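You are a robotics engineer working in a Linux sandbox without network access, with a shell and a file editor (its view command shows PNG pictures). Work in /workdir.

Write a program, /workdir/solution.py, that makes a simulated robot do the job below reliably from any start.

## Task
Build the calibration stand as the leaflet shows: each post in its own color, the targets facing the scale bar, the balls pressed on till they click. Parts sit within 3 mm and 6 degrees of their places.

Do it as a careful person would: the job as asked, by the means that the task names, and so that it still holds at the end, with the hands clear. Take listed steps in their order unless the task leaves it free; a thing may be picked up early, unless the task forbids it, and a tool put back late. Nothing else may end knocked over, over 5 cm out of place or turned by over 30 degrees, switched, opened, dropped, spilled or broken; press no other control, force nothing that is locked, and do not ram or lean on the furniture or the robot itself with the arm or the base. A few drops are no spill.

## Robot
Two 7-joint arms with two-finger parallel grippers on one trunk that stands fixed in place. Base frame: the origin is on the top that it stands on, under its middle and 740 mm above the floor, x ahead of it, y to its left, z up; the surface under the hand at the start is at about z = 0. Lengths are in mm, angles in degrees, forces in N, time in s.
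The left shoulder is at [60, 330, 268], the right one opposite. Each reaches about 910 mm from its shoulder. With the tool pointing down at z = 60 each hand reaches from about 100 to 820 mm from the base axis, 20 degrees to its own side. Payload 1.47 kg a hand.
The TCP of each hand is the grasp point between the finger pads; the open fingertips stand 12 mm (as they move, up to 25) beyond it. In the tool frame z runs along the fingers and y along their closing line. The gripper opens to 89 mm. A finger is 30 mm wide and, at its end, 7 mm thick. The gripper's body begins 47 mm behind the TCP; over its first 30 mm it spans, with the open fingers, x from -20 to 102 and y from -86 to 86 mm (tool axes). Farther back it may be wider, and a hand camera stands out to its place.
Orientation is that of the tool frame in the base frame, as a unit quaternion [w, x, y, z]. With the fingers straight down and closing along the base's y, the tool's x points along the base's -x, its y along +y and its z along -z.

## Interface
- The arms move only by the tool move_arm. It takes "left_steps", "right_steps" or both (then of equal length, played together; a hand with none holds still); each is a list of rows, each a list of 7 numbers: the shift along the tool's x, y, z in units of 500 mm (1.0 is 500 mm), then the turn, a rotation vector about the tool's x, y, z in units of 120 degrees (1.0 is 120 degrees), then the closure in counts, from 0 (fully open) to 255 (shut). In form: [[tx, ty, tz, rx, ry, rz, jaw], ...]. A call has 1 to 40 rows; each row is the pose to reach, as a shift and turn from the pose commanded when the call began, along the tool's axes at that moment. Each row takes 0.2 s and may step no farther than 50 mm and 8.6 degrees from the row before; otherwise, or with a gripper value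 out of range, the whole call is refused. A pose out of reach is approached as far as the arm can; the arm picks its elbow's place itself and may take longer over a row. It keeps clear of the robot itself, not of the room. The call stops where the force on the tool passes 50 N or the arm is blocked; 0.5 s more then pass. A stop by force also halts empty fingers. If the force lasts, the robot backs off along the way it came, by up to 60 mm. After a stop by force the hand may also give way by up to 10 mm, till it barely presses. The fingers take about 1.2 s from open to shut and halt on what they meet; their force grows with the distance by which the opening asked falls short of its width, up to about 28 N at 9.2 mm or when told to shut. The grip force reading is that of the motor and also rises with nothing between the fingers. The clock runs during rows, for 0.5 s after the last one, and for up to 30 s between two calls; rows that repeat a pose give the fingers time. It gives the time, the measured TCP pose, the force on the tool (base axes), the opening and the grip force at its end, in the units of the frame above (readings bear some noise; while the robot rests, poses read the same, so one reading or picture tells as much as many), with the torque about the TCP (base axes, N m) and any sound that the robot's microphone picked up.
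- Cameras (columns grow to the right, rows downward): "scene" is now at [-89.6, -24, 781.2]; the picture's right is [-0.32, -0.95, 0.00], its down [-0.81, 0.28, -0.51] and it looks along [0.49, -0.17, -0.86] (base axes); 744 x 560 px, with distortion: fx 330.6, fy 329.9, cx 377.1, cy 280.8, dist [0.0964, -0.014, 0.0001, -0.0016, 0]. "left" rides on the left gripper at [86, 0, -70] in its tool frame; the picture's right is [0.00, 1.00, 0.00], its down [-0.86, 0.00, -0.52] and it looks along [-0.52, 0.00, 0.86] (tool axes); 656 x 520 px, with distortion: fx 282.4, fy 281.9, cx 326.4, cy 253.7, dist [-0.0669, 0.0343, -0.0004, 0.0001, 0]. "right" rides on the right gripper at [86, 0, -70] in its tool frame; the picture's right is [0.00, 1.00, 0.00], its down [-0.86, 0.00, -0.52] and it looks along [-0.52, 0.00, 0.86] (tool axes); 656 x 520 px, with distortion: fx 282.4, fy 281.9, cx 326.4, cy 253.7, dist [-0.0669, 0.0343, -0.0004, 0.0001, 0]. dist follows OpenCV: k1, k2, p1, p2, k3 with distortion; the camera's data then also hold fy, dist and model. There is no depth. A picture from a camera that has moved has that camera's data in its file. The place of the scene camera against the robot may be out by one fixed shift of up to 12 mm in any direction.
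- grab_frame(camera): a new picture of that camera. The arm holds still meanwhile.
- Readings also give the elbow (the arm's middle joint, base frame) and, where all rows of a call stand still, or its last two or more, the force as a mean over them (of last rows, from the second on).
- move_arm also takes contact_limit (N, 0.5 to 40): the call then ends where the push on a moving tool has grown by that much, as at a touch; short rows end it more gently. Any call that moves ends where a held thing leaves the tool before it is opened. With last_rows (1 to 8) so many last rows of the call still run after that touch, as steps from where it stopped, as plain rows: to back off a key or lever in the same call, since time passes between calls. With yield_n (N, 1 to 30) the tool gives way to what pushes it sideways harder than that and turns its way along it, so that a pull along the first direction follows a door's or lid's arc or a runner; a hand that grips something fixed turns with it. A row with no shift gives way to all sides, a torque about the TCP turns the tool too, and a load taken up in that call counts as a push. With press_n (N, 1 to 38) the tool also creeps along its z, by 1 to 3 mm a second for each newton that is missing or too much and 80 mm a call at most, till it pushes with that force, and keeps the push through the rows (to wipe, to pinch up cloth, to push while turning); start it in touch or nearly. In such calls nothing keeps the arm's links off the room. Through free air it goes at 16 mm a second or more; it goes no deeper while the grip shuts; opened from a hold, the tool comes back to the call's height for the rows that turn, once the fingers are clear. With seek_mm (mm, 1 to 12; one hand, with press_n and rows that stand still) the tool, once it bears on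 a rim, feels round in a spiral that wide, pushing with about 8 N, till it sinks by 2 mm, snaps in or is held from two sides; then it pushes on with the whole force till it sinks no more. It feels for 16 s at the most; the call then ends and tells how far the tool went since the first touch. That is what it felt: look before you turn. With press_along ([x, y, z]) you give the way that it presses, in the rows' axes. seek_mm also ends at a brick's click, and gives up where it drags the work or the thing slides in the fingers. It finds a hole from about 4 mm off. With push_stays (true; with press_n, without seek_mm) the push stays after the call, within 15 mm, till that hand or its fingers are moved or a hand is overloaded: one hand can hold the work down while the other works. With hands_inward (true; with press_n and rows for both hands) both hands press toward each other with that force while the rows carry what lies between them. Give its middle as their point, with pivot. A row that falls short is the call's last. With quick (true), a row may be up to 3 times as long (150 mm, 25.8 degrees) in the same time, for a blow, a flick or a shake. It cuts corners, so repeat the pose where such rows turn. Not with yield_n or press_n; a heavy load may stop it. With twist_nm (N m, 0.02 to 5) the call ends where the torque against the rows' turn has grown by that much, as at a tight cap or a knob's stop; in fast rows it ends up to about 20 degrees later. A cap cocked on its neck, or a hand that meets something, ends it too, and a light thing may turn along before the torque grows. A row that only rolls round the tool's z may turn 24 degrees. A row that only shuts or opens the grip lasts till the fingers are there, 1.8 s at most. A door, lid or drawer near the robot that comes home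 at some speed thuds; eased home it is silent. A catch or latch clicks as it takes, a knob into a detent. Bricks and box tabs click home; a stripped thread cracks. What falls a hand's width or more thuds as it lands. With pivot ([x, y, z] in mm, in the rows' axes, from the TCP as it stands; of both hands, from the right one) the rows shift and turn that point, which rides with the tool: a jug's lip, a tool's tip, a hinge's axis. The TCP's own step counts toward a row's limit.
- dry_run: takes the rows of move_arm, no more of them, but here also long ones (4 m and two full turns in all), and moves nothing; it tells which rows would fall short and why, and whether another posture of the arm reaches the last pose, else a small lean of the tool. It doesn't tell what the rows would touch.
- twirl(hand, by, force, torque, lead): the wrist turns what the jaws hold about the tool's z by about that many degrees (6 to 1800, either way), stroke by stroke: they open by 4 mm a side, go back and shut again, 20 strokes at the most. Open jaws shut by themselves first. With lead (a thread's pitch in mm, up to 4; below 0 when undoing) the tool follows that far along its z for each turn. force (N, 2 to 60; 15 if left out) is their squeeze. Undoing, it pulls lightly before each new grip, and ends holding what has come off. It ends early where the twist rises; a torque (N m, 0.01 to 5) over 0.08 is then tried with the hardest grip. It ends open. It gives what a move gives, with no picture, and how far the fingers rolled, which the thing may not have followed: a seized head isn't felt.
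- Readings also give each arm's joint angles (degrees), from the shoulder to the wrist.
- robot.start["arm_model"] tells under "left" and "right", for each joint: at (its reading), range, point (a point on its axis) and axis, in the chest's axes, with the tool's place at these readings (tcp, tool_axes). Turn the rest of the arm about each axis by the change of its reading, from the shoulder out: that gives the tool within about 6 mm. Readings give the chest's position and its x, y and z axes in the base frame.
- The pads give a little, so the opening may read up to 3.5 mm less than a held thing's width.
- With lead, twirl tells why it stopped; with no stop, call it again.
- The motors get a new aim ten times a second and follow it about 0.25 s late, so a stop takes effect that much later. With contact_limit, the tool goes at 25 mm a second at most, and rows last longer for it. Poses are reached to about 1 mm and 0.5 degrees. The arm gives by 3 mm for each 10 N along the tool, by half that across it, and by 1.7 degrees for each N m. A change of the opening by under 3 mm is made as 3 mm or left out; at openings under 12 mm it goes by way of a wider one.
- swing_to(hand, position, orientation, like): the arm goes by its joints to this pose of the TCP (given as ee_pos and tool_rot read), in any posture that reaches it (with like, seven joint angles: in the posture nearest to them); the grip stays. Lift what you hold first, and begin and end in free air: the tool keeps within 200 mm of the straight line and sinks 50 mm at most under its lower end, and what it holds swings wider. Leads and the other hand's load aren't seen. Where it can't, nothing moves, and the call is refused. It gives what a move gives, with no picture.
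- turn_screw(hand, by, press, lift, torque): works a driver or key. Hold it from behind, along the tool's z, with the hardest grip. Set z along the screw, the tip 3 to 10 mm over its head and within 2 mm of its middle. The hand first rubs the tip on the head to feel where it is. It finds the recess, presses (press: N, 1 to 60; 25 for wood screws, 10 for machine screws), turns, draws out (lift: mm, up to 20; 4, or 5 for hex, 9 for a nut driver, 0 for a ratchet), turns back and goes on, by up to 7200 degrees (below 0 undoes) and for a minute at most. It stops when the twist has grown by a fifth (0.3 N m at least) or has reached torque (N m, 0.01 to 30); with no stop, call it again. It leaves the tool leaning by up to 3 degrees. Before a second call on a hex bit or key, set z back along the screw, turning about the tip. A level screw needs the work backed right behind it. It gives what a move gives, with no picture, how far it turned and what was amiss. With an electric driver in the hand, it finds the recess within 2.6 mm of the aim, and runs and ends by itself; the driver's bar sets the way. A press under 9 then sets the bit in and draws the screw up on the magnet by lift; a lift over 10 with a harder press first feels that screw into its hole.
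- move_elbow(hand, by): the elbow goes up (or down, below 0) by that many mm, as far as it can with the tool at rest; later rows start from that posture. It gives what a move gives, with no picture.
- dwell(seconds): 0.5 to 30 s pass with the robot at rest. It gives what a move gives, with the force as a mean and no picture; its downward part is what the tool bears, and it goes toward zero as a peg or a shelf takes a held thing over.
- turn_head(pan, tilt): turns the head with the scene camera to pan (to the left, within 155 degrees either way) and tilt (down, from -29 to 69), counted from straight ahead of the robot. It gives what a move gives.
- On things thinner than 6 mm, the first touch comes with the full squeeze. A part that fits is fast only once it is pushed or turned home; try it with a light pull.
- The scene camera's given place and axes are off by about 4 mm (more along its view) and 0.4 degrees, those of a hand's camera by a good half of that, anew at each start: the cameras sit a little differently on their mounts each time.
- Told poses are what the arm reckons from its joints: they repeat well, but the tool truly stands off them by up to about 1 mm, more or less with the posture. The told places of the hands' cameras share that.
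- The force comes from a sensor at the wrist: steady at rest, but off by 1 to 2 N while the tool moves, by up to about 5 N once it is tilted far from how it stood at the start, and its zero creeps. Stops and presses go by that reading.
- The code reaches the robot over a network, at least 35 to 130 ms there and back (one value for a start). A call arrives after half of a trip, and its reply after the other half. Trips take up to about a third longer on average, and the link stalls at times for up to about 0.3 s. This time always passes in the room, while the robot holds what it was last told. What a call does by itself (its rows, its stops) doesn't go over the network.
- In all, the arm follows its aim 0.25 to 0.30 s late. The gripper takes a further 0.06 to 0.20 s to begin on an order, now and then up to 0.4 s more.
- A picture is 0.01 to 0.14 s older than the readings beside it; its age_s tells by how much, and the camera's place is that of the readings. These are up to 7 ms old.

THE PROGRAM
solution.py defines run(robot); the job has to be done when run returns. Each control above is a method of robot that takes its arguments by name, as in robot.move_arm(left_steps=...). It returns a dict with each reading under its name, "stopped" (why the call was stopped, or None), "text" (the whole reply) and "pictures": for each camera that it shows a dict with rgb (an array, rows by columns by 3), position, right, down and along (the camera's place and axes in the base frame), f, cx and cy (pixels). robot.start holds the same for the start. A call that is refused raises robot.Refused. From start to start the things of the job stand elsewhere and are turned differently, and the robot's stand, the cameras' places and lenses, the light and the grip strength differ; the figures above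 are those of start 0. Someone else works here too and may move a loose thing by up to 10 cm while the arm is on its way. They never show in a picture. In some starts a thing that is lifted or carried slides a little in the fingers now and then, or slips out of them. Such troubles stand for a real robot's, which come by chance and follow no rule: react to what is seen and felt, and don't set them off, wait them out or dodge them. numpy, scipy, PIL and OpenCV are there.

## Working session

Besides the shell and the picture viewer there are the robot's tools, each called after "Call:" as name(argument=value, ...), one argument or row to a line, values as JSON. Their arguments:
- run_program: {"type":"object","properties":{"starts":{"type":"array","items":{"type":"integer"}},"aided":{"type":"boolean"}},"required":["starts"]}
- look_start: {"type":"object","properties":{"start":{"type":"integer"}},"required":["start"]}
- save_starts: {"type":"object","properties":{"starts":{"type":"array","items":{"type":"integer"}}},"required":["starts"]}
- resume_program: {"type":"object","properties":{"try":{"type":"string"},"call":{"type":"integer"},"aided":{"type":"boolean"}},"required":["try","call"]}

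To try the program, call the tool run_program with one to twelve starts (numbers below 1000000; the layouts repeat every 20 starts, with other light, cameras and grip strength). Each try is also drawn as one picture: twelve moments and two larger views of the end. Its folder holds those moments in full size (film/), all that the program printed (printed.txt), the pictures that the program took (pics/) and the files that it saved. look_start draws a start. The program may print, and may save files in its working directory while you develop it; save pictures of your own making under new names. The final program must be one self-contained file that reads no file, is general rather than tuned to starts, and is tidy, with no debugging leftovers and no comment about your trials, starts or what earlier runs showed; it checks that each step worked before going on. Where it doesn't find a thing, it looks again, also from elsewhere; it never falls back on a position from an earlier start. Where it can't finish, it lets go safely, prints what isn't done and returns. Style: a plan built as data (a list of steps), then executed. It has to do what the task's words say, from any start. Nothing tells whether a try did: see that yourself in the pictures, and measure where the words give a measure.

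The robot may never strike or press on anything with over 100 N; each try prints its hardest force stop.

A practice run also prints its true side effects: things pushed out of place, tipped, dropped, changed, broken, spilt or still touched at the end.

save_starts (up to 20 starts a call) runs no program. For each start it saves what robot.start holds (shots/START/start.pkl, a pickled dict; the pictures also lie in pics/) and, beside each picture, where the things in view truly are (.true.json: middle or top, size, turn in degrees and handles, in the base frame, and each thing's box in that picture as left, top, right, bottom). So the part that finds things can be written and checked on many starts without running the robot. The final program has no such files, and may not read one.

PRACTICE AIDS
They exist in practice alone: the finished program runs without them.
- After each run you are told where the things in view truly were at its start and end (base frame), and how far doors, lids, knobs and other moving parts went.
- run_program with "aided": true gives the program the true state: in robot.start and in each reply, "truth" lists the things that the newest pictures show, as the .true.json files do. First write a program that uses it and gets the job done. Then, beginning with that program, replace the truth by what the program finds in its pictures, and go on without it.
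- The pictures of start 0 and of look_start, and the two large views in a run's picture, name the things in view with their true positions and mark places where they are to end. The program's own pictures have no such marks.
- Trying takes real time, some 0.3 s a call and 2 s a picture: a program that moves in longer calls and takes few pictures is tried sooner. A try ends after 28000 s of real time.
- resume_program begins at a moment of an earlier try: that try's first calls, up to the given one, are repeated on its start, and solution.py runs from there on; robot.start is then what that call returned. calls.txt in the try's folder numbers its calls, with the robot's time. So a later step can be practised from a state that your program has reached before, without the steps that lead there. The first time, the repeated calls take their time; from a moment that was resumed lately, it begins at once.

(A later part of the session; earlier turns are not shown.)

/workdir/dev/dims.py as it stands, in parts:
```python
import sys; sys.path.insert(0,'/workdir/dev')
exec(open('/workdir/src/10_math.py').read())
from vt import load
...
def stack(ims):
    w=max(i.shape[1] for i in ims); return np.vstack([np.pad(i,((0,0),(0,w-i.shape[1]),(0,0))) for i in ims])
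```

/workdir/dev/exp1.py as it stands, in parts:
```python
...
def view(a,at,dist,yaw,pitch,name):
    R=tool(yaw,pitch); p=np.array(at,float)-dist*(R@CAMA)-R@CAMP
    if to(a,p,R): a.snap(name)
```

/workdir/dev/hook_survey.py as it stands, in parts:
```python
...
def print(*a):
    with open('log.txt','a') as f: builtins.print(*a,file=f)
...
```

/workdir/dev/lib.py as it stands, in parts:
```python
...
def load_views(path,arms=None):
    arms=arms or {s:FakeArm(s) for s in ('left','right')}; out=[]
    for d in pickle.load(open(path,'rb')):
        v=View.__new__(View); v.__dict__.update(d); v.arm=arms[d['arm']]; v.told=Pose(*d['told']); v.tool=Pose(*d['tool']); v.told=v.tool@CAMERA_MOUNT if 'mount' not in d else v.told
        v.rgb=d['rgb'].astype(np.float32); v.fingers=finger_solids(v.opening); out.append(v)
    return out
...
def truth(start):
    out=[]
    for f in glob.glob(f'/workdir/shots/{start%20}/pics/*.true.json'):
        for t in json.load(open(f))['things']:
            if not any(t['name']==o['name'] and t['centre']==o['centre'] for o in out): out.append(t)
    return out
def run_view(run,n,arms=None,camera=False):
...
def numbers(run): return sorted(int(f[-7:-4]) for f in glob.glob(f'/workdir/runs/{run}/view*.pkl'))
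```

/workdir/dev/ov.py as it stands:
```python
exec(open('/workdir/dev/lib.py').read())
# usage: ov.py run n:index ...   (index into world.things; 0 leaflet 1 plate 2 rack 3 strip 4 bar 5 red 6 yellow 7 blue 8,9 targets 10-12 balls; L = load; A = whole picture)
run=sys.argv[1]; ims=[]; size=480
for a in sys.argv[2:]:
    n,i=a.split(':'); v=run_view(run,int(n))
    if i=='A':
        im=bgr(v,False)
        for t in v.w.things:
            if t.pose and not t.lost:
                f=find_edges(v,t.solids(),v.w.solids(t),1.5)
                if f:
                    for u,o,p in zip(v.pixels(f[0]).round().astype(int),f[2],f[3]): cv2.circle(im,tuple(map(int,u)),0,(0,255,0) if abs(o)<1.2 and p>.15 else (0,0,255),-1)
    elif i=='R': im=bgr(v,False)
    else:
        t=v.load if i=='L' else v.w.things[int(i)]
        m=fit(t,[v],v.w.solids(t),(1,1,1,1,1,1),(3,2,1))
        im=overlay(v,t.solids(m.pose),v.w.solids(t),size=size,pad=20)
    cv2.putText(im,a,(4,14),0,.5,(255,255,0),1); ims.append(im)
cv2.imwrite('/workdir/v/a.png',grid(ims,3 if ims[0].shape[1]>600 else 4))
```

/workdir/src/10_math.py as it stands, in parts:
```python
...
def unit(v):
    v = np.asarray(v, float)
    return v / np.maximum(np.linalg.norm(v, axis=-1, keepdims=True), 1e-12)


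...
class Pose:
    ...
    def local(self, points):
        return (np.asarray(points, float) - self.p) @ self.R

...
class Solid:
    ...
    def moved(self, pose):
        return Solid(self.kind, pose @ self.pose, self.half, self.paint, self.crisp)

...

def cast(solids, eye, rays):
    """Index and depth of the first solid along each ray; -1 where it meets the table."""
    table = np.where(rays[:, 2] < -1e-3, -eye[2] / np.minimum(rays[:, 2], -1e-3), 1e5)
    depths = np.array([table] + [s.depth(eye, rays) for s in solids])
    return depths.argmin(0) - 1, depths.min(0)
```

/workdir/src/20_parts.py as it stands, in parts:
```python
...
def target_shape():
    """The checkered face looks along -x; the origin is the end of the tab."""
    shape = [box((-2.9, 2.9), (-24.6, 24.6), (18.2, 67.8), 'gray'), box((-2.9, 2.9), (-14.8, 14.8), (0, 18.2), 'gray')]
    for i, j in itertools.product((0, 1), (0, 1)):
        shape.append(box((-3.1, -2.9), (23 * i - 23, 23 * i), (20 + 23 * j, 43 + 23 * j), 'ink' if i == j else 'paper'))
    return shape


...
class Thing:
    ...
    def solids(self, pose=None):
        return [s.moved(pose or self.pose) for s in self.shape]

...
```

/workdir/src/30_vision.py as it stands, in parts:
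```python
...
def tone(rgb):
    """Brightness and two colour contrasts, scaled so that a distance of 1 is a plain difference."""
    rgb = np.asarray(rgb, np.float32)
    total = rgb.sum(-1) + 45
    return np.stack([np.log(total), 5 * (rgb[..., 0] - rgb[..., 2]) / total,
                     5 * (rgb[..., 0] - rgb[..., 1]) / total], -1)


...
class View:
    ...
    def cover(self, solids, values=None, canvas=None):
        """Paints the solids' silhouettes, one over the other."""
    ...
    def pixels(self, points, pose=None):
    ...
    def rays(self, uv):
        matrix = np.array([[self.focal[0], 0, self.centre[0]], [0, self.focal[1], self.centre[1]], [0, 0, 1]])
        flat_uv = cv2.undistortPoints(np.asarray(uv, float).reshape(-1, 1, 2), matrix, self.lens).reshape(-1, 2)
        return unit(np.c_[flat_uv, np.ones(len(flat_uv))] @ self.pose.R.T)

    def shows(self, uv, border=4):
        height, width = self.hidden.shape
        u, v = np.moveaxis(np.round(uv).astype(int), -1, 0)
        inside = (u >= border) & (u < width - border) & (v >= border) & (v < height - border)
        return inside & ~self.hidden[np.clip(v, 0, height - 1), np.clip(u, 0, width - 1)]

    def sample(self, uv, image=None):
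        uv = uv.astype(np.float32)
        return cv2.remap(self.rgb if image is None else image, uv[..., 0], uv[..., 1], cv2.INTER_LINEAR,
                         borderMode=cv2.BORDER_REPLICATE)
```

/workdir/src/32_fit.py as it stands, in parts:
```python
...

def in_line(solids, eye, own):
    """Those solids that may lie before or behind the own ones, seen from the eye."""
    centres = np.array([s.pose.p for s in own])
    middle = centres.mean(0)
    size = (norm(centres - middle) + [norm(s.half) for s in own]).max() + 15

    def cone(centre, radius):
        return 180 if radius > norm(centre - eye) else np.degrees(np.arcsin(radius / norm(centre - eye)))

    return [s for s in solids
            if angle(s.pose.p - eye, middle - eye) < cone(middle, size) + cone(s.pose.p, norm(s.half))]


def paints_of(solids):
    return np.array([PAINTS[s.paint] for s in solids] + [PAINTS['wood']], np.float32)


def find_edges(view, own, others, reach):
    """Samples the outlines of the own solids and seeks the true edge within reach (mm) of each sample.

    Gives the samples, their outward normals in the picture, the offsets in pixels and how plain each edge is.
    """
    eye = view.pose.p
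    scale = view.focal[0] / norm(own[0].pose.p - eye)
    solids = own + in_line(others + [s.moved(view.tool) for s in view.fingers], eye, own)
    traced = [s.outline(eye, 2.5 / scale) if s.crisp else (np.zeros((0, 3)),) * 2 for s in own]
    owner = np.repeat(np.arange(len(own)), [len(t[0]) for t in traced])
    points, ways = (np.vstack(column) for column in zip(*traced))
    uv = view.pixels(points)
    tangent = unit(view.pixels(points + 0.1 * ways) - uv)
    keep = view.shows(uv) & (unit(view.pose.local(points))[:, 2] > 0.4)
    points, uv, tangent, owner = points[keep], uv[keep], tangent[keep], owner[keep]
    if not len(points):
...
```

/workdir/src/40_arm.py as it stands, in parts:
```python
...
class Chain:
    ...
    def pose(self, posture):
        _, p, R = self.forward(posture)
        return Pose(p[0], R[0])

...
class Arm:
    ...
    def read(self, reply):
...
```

View /workdir/v/a.png

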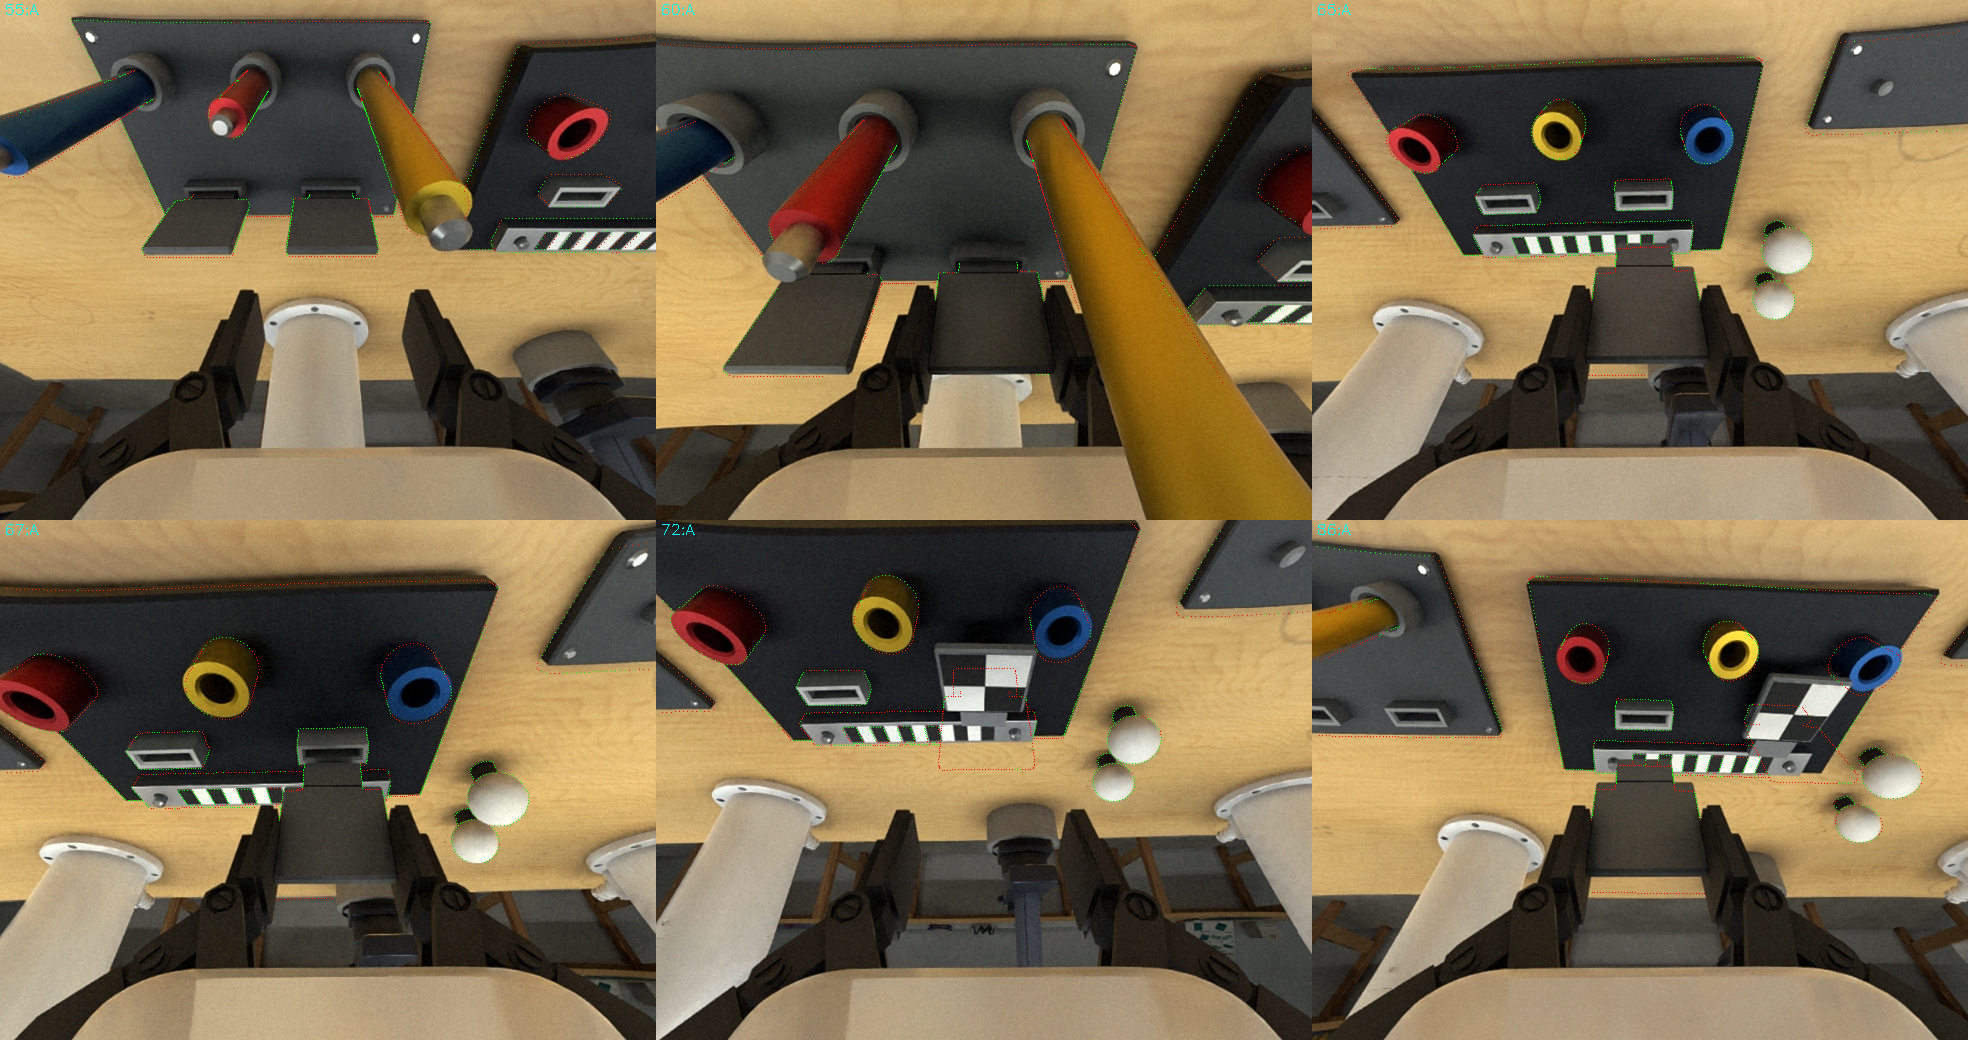

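```bash
cd /workdir && for s in 7 8 11 13 14 15; do echo "== $s"; grep -A3 "held truly" runs/008_start$s/log.txt | grep -v "sight plate\|^--\|move_arm" | awk '/held truly/{h=$0; getline; sub(/.*seen/,"seen"); print h, $0}' | sed 's/ *held truly//; s/checkered //; s/white //' | awk 'NR%2==1' | cut -c1-150; grep "^insert\|^seek\|^press" runs/008_start$s/log.txt | awk '{printf "%s; ", $0}' | sed 's/  */ /g; s/\] \[[^]]*\]/]/g'; echo; done
```

```text
== 7
 scale bar [10.16  0.03 21.44] tilt 1 yaw 90.0  seen 595 share 0.90   step [-0.76 -0.09 -0.55 -0.11  0.16 -0.15]
 target [ 2.22  0.19 27.14] tilt 0 yaw -90.0  seen 122 share 0.95   step [-1.7  -0.16  0.15 -0.22  2.12 -0.22]
 target [ 1.95  0.29 25.95] tilt 0 yaw -90.0  seen 142 share 0.94   step [-1.59 -0.08  0.07 -0.08  2.02  0.17]
 yellow post [-0.52 -0.16 49.8 ] tilt 0 yaw 45.0  seen 133 share 0.99   step [ 0.94  0.47  0.12  0.24 -0.57 -0.  ]
 blue post [ 0.    0.43 34.  ] tilt 0 yaw -15.0  seen 97 share 0.76   step [-1.66 -1.64  0.15 -0.87  1.47  0.01]
 red post [-0.11 -0.45 19.3 ] tilt 0 yaw -60.0  seen 62 share 0.97   step [ 0.94  0.77  0.02  0.64 -1.08 -0.  ]
 ball [-0.1   0.03 16.5 ] tilt 0 yaw -162.0  seen 100 share 0.95   step [ 0.06 -0.    0.03 -0.08  0.32  0.  ]
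 ball [ 0.03  0.25 15.8 ] tilt 0 yaw -164.0  seen 102 share 0.99   step [-0.17 -0.26 -0.06  0.18 -0.36  0.  ]
 ball [-0.51  0.28 16.3 ] tilt 0 yaw -150.0  seen 99 share 0.98   step [ 0.14 -0.25 -0.25  0.14  0.28  0.  ]
insert [ 0.79 -0.64 16.21] ; seek [-0.01 -1.24 -1.29] ; insert [-0.68 0.12 13.02] ; seek [ 2.72 0.22 -0.68] ; insert [ 0.09 -0.56 13.06] ; seek [ 2.29 -0.16 -0.84] ; insert [ 0.89 -0.4 0.34] ; insert [ 0.25 -0.29 0.21] ; insert [0.28 0.14 0.21] ; insert [0.65 1.1 1.11] ; press [ 3.45 5.7 -5.19] ; insert [0.74 1.21 0.87] ; press [ 4.84 4.81 -1.03] ; insert [ 0.09 -0.43 1.04] ; press [ 2.89 4.77 -2.26] ; 
== 8
 scale bar [10.25 -0.14 21.82] tilt 0 yaw -90.0  seen 577 share 0.90   step [-0.59  0.04  0.32  0.01  0.08  0.14]
 target [ 2.91 -0.25 26.06] tilt 0 yaw -88.0  seen 125 share 0.97   step [-1.27  0.14  0.52  0.31  1.94  0.58]
 target [ 2.68 -0.01 26.42] tilt 0 yaw -88.0  seen 142 share 0.96   step [-1.1   0.13  0.29  0.16  2.01  0.94]
 yellow post [-0.82 -0.02 49.89] tilt 0 yaw 0.0  seen 149 share 0.98   step [ 0.46  0.1   0.78  0.21 -0.82 -0.  ]
 blue post [-0.2  -0.04 33.3 ] tilt 0 yaw -90.0  seen 116 share 0.97   step [ 0.01 -0.04  0.06  0.05 -0.04 -0.  ]
 red post [ 0.24 -0.19 18.6 ] tilt 0 yaw -90.0  seen 73 share 0.96   step [ 0.3   0.46  0.11  0.31 -0.56 -0.  ]
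 ball [-7.49  2.54 16.89] tilt 69 yaw 145.0  seen 99 share 0.76   step [ 2.14  0.51 -2.05  0.02 -0.04 -0.  ]
 ball [-0.44 -0.08 16.  ] tilt 0 yaw -166.0  seen 101 share 0.98   step [ 0.28 -0.15 -0.3   0.34  0.47  0.  ]
insert [-0.02 0.24 -0.67] ; insert [ 1.4 -0.42 10.43] ; seek [ 2.6 -0.12 -0.77] ; insert [1.7 0.03 9.86] ; seek [-0.6 2.43 -1.34] ; insert [ 0.25 -0.73 0.9 ] ; insert [ 0.25 -0.11 -0.86] ; insert [ 0.29 0.18 -0.5 ] ; insert [ 0.36 0.22 -1.42] ; press [ 4.36 5.42 -8.92] ; insert [0.13 0.59 1.1 ] ; press [ 4.53 5.09 -2. ] ; 
== 11
 target [-4.5   0.28 26.85] tilt 0 yaw -90.0  seen 372 share 0.94   step [ 0.93 -0.04 -0.17 -0.04 -0.88 -0.33]
 target [-5.67  0.2  26.09] tilt 0 yaw -90.0  seen 370 share 0.98   step [ 0.86  0.07  0.    0.08 -0.85 -0.19]
 yellow post [-1.6   0.42 48.61] tilt 0 yaw -91.0  seen 149 share 0.98   step [ 0.95  0.04  0.02  0.04 -0.47 -0.  ]
 blue post [-0.58  0.72 34.2 ] tilt 0 yaw 180.0  seen 112 share 0.97   step [ 0.27  0.14 -0.27  0.08 -0.07  0.  ]
 red post [ 0.18  0.26 19.1 ] tilt 0 yaw -165.0  seen 69 share 0.99   step [ 0.18  1.08 -0.    0.91 -0.34 -0.01]
 ball [ 0.19 -0.51 15.8 ] tilt 1 yaw 17.0  seen 100 share 0.96   step [ 0.02 -0.11 -0.07  0.83 -0.08 -0.  ]
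 ball [ 0.01  0.16 16.65] tilt 0 yaw -4.0  seen 90 share 0.97   step [-0.18 -0.04  0.15 -0.51 -0.63  0.  ]
 ball [ 1.23 -0.37 15.25] tilt 0 yaw -180.0  seen 65 share 1.00   step [ 0.03  0.14 -0.04 -0.73 -1.13  0.  ]
insert [ 0.48 -0.11 -0.8 ] ; insert [ 0.46 0.08 -0.53] ; insert [-0.13 -0.2 -0.12] ; insert [-0.14 -0.99 -0.59] ; insert [ 0.26 0.22 -0.69] ; insert [0.62 0.94 1.44] ; press [ 3.12 5.64 -4.16] ; insert [0.74 0.54 1.38] ; press [ 5.24 3.64 -1.22] ; insert [1.23 0.15 1.43] ; press [ 6.33 3.45 -2.57] ; 
== 13
 scale bar [10.31  0.18 21.31] tilt 1 yaw -90.0  seen 591 share 0.94   step [-0.76  0.01  0.43  0.06  0.4  -0.21]
 target [ 3.79 -0.66 30.58] tilt 1 yaw -91.0  seen 113 share 0.85   step [ 4.55 -0.16  0.83 -0.17 -6.58 -0.39]
 target [ 4.28 -0.25 32.62] tilt 0 yaw -89.0  seen 137 share 0.84   step [ 6.85  0.49  1.9   0.54 -9.27 -0.7 ]
 yellow post [-1.5  -0.13 49.09] tilt 0 yaw 15.0  seen 127 share 0.96   step [ 0.21  0.12  2.26 -0.05 -0.12 -0.  ]
 blue post [ 0.38  0.49 35.  ] tilt 0 yaw -32.0  seen 99 share 0.97   step [ 0.48  0.79 -0.31  0.54 -0.37  0.  ]
 red post [ 2.93  0.45 17.99] tilt 1 yaw -76.0  seen 60 share 1.00   step [-0.95  1.    0.17  1.22  0.81 -0.01]
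 ball [-0.02  0.77 16.4 ] tilt 0 yaw 162.0  seen 91 share 0.85   step [-0.17 -0.    0.13 -0.54  0.67 -0.  ]
 ball [-0.71 -0.18 16.2 ] tilt 0 yaw -84.0  seen 78 share 1.00   step [-0.37 -0.04 -0.39  0.13 -0.31  0.  ]
 ball [ 0.54  0.04 15.96] tilt 0 yaw -21.0  seen 86 share 0.98   step [ 0.28  0.19  0.38 -0.29 -0.2  -0.  ]
insert [ 0.01 0.62 -0.22] ; insert [-2.38 -0.17 2.46] ; seek [ 1.52 -0.57 0.26] ; insert [ 0.22 -0.12 10.4 ] ; seek [-1.18 3.18 9.3 ] ; insert [ 0.57 -0.85 0.64] ; insert [ 0.09 -0.43 -0.27] ; insert [-0.2 0. 19.1] ; seek [ 0.1 -0.4 -0.3] ; insert [ 0.92 0.11 10.12] ; press [ 5.52 -2.89 -4.98] ; insert [0.6 0.29 1.4 ] ; press [ 3.8 5.39 -1.5 ] ; insert [-0.2 0.18 10.42] ; press [ 3.5 4.58 -3.48] ; 
== 14
 scale bar [-29.45   0.4   18.39] tilt 1 yaw -90.0  seen 371 share 1.00   step [ 0.47  0.03 -0.43 -0.02 -0.45 -0.04]
 target [-1.4   0.58 26.59] tilt 0 yaw -90.0  seen 426 share 0.98   step [ 1.   -0.01 -0.03 -0.   -0.9   0.32]
 target [ 3.93 -0.29 26.86] tilt 0 yaw -90.0  seen 122 share 0.89   step [-1.2  -0.07  0.29 -0.16  1.67 -0.34]
 yellow post [-1.29 -0.06 49.8 ] tilt 0 yaw 60.0  seen 137 share 0.99   step [ 1.16 -0.17  0.37 -0.08 -0.81  0.  ]
 blue post [-0.26 -0.5  33.9 ] tilt 0 yaw -45.0  seen 107 share 0.88   step [ 0.5  -0.02  0.69 -0.23 -0.85 -0.  ]
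 red post [ 0.42 -0.62 19.3 ] tilt 0 yaw 13.0  seen 59 share 1.00   step [ 0.12  0.6  -0.    1.03 -0.42  0.  ]
 ball [ 0.75 -0.26 17.1 ] tilt 0 yaw -166.0  seen 87 share 0.99   step [ 0.11  0.02 -0.04 -0.09  0.25  0.  ]
 ball [-10.41   0.36  18.19] tilt 108 yaw -4.0  seen 110 share 0.70   step [-4.8   2.62 -5.07 -0.16  0.19 -0.02]
 ball [-4.98  3.41 19.89] tilt 56 yaw 82.0  seen 90 share 0.54   step [ 1.93 -0.57  1.19 -0.29 -1.1   0.02]
insert [ 0.14 -0.14 -0.55] ; insert [-0.08 -0.21 -0.47] ; insert [ 0.8 -0.11 0.03] ; insert [ 0.3 -0.86 0.81] ; insert [0.72 0.18 0.02] ; insert [-0.66 -0.32 18.34] ; seek [ 1.24 0.18 -0.46] ; insert [0.81 1.03 0.98] ; press [ 4.31 4.83 -2.32] ; insert [ 0.06 0.14 -0.8 ] ; press [ 4.96 4.74 -2.4 ] ; insert [-0.14 0.68 -0.17] ; press [ 2.26 3.48 -0.57] ; 
== 15
 scale bar [-1.16  0.36 23.09] tilt 1 yaw 90.0  seen 578 share 0.95   step [ 0.38 -0.   -2.48  0.15 -0.17 -0.09]
 target [-4.36  0.24 29.94] tilt 0 yaw -90.0  seen 360 share 0.98   step [ 0.41  0.23 -3.47  0.28 -0.42 -0.05]
 target [-5.47 -0.   26.54] tilt 0 yaw -90.0  seen 353 share 0.99   step [ 0.85  0.12 -0.2   0.15 -0.72  0.  ]
 blue post [ 0.39 -0.06 33.5 ] tilt 0 yaw -60.0  seen 96 share 0.72   step [-1.2  -0.41 -0.14 -0.32  0.75 -0.  ]
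 red post [-2.83 -0.03 19.95] tilt 0 yaw 47.0  seen 49 share 0.96   step [ 0.34  0.38 -0.8   0.2  -0.58 -0.  ]
 ball [ 0.14  0.73 16.  ] tilt 1 yaw 132.0  seen 76 share 1.00   step [-0.14  0.09 -0.26 -0.39 -0.61 -0.  ]
 ball [ 0.03  0.31 16.  ] tilt 1 yaw 108.0  seen 71 share 0.96   step [-0.2   0.22 -0.46 -0.48 -0.38  0.  ]
 ball [ 0.03  0.96 16.21] tilt 0 yaw 109.0  seen 81 share 0.86   step [-0.54 -0.67 -0.52  0.58 -0.85  0.  ]
insert [ 0.33 -0.09 -0.62] ; insert [ 0.12 -0.31 -0.53] ; insert [ 0.45 -0.19 -0.75] ; insert [ 0.29 -0.64 0.3 ] ; insert [ 0.76 -0.4 0.49] ; insert [0.45 0.86 9.45] ; press [ 3.45 4.46 -3.15] ; insert [ 0.53 -0.34 0.62] ; press [ 5.13 3.36 -2.08] ; insert [ 0.58 0.7 -1.49] ; press [ 0.08 0.4 -61.29] ; 
```

```bash
cd /workdir && python3 - <<'E'
s=open('src/10_math.py').read()
a=s.index("def cast(")
s=s[:a]+'''def cast(solids, eye, rays):
    """Index and depth of the first solid along each ray; -1 where it meets the table."""
    depth = np.where(rays[:, 2] < -1e-3, -eye[2] / np.minimum(rays[:, 2], -1e-3), 1e5)
    index = np.full(len(rays), -1)
    for i, solid in enumerate(solids):
        way = solid.pose.p - eye
        room = way @ way - solid.half @ solid.half
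        near = np.flatnonzero(rays @ way > np.sqrt(room)) if room > 0 else np.arange(len(rays))
        if len(near):
            depths = solid.depth(eye, rays[near])
            first = depths < depth[near]
            index[near[first]], depth[near[first]] = i, depths[first]
    return index, depth
'''
open('src/10_math.py','w').write(s)
s=open('src/32_fit.py').read()
a=s.index("def in_line("); b=s.index("def paints_of(")
s=s[:a]+s[b:]
s=s.replace("own + in_line(others + [s.moved(view.tool) for s in view.fingers], eye, own)","own + others + [s.moved(view.tool) for s in view.fingers]")
open('src/32_fit.py','w').write(s)
E
cat > dev/t_paint.py <<'E'
exec(open('/workdir/dev/lib.py').read())
from collections import defaultdict
D=defaultdict(list); RGB=defaultdict(list)
for run in ('007_start0','008_start7','008_start8','008_start11','008_start13','008_start14','008_start15'):
    for n in numbers(run)[:40]:
        v=run_view(run,n)
        if v.opening<80 and n%3: continue
        own=[(t.kind,s) for t in v.w.things if t.pose for s in t.solids()]
        S=[s for _,s in own]+[s.moved(v.tool) for s in v.fingers]
        uv=np.mgrid[0:520:2,0:656:2][::-1].reshape(2,-1).T; r=v.rays(uv); idx,dep=cast(S,v.pose.p,r)
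        P=v.pose.p+r*dep[:,None]; I=(idx+1).reshape(260,328).astype(np.uint8)
        ok=(cv2.erode(I,np.ones((3,3)))==cv2.dilate(I,np.ones((3,3)))).ravel()&~v.hidden[::2,::2].ravel()&(P[:,0]>0)&(P[:,0]<560)&(np.abs(P[:,1])<500)
        c=v.rgb[::2,::2].reshape(-1,3)
        for i in np.unique(idx[ok]):
            if i>=len(own): continue
            k='wood' if i<0 else own[i][0]+':'+own[i][1].paint
            x=c[ok&(idx==i)]; RGB[k].append(x[np.random.permutation(len(x))[:60]])
for k in sorted(RGB):
    c=np.vstack(RGB[k]); t=tone(c); p=np.percentile(t,[5,25,50,75,95],axis=0)
    print(f'{k:16s}',np.median(c,0).round().astype(int),'L',p[:,0],'rb',p[:,1],'rg',p[:,2])
E
python3 dev/t_paint.py
```

```text
ball:ink         [26 21 15] L [4.46 4.58 4.68 4.82 5.57] rb [0.33 0.48 0.57 0.68 0.9 ] rg [0.11 0.19 0.25 0.3  0.39]
ball:white       [198 194 179] L [5.95 6.26 6.42 6.52 6.6 ] rb [0.05 0.1  0.15 0.27 0.66] rg [-0.02  0.    0.03  0.09  0.28]
bar:alu          [201 204 198] L [4.78 5.99 6.47 6.58 6.67] rb [-0.06  0.    0.03  0.07  0.9 ] rg [-0.06 -0.03 -0.02  0.    0.37]
bar:ink          [52 52 50] L [5.13 5.23 5.3  5.36 6.17] rb [-0.04  0.02  0.06  0.09  0.13] rg [-0.07 -0.03  0.    0.03  0.06]
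leaflet:paper    [191 182 162] L [5.14 5.94 6.37 6.44 6.51] rb [0.07 0.2  0.24 0.27 0.42] rg [0.   0.05 0.07 0.09 0.16]
plate:black      [35 38 39] L [4.72 4.96 5.06 5.14 5.23] rb [-0.22 -0.16 -0.12 -0.07  0.35] rg [-0.14 -0.09 -0.05 -0.03  0.14]
plate:blue       [20 38 66] L [4.35 4.54 5.11 5.77 6.01] rb [-1.84 -1.69 -1.51 -1.23 -0.57] rg [-0.81 -0.74 -0.64 -0.44 -0.18]
plate:frame      [75 76 72] L [5.04 5.33 5.59 6.11 6.35] rb [-0.07  0.    0.03  0.06  0.14] rg [-0.08 -0.03 -0.02  0.    0.04]
plate:gray       [111 110 105] L [4.57 5.07 5.92 6.32 6.66] rb [-0.18 -0.01  0.03  0.07  0.19] rg [-0.11 -0.03 -0.01  0.01  0.08]
plate:ink        [24 20 18] L [4.01 4.25 4.65 4.99 5.89] rb [-1.38 -0.14  0.04  1.11  1.92] rg [-0.42 -0.08  0.    0.48  1.86]
plate:red        [60 12 12] L [4.32 4.5  4.87 5.64 5.99] rb [1.   1.54 1.85 2.03 2.32] rg [1.04 1.54 1.86 2.05 2.3 ]
plate:yellow     [121  96  26] L [4.68 4.88 5.66 6.13 6.36] rb [1.04 1.4  1.58 1.68 1.92] rg [0.2  0.31 0.35 0.4  0.54]
post:blue        [16 32 48] L [4.49 4.8  4.95 5.11 5.29] rb [-1.57 -1.27 -1.06 -0.83 -0.27] rg [-0.71 -0.63 -0.56 -0.46 -0.12]
post:red         [65 12  9] L [4.61 4.77 4.89 5.08 5.38] rb [0.89 1.84 2.14 2.43 2.7 ] rg [0.84 1.8  2.06 2.28 2.5 ]
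post:steel       [100  89  68] L [4.63 5.41 5.7  5.93 6.23] rb [0.   0.1  0.41 0.76 1.07] rg [-0.04  0.02  0.17  0.3   0.54]
post:yellow      [118  80  11] L [5.1  5.38 5.54 5.68 5.88] rb [1.02 1.85 2.09 2.2  2.3 ] rg [0.35 0.6  0.73 0.79 0.85]
rack:holder      [52 54 51] L [4.81 5.16 5.31 5.55 6.01] rb [-0.09 -0.03  0.02  0.07  0.21] rg [-0.09 -0.04 -0.02  0.    0.08]
rack:slate       [64 66 66] L [5.15 5.41 5.48 5.54 5.63] rb [-0.12 -0.07 -0.05  0.    0.12] rg [-0.11 -0.08 -0.05 -0.03  0.04]
strip:holder     [69 71 71] L [5.28 5.44 5.55 5.67 6.08] rb [-0.09 -0.05 -0.02  0.02  0.06] rg [-0.1  -0.06 -0.05 -0.02  0.  ]
strip:slate      [69 71 71] L [5.04 5.5  5.55 5.6  5.97] rb [-0.1  -0.07 -0.04  0.    0.74] rg [-0.1  -0.07 -0.05 -0.02  0.29]
target:gray      [70 68 61] L [4.99 5.34 5.5  5.88 6.05] rb [-0.05  0.    0.12  0.22  0.37] rg [-0.06 -0.03  0.03  0.08  0.16]
target:ink       [25 21 16] L [4.38 4.55 4.68 4.85 5.45] rb [0.15 0.27 0.37 0.52 0.65] rg [0.   0.1  0.16 0.23 0.32]
target:paper     [144 132 114] L [5.76 5.99 6.08 6.13 6.22] rb [0.14 0.21 0.28 0.43 0.49] rg [0.03 0.07 0.1  0.17 0.21]
wood             [200 165 105] L [6.04 6.19 6.25 6.28 6.34] rb [0.81 0.87 0.91 0.96 1.01] rg [0.29 0.32 0.34 0.36 0.39]
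```

```bash
cd /workdir && python3 dev/ov.py 008_start14 >/dev/null 2>&1; python3 - <<'E'
exec(open('/workdir/dev/lib.py').read())
for st in (0,1,2,3,5,7,9,13):
    for t in truth(st):
        if t['name'] not in ('white ball','checkered target','scale bar','leaflet','calibration plate') and 'post' not in t['name']: print(st,t['name'],t['centre'],t['size'],t['yaw'])
# top-down mosaic of one survey
V=load_views('runs/006_start14/views.pkl')[2:]
g=np.mgrid[900:-150:-2.5,950:-950:-2.5]; P=np.stack([g[0],g[1],0*g[0]],-1); L=[]
for v in V:
    uv=v.pixels(P); ok=v.shows(uv)&(unit(v.pose.local(P))[...,2]>.45); f=v.cover([s.moved(v.tool) for s in v.fingers]); ok&=v.sample(uv,f)==0
    L.append(np.where(ok[...,None],v.sample(uv),np.nan))
import warnings; warnings.simplefilter('ignore')
cv2.imwrite('v/a.png',np.nan_to_num(np.nanmean(L,0))[...,::-1].clip(0,255).astype(np.uint8))
E
```

```text
2 camera lens [640.0, 480.0, 40.0] [66.0, 66.0, 79.0] -90.0
7 camera lens [690.0, 680.0, 40.0] [66.0, 66.0, 79.0] -90.0
9 camera lens [590.0, 630.0, 40.0] [66.0, 66.0, 79.0] -90.0
```

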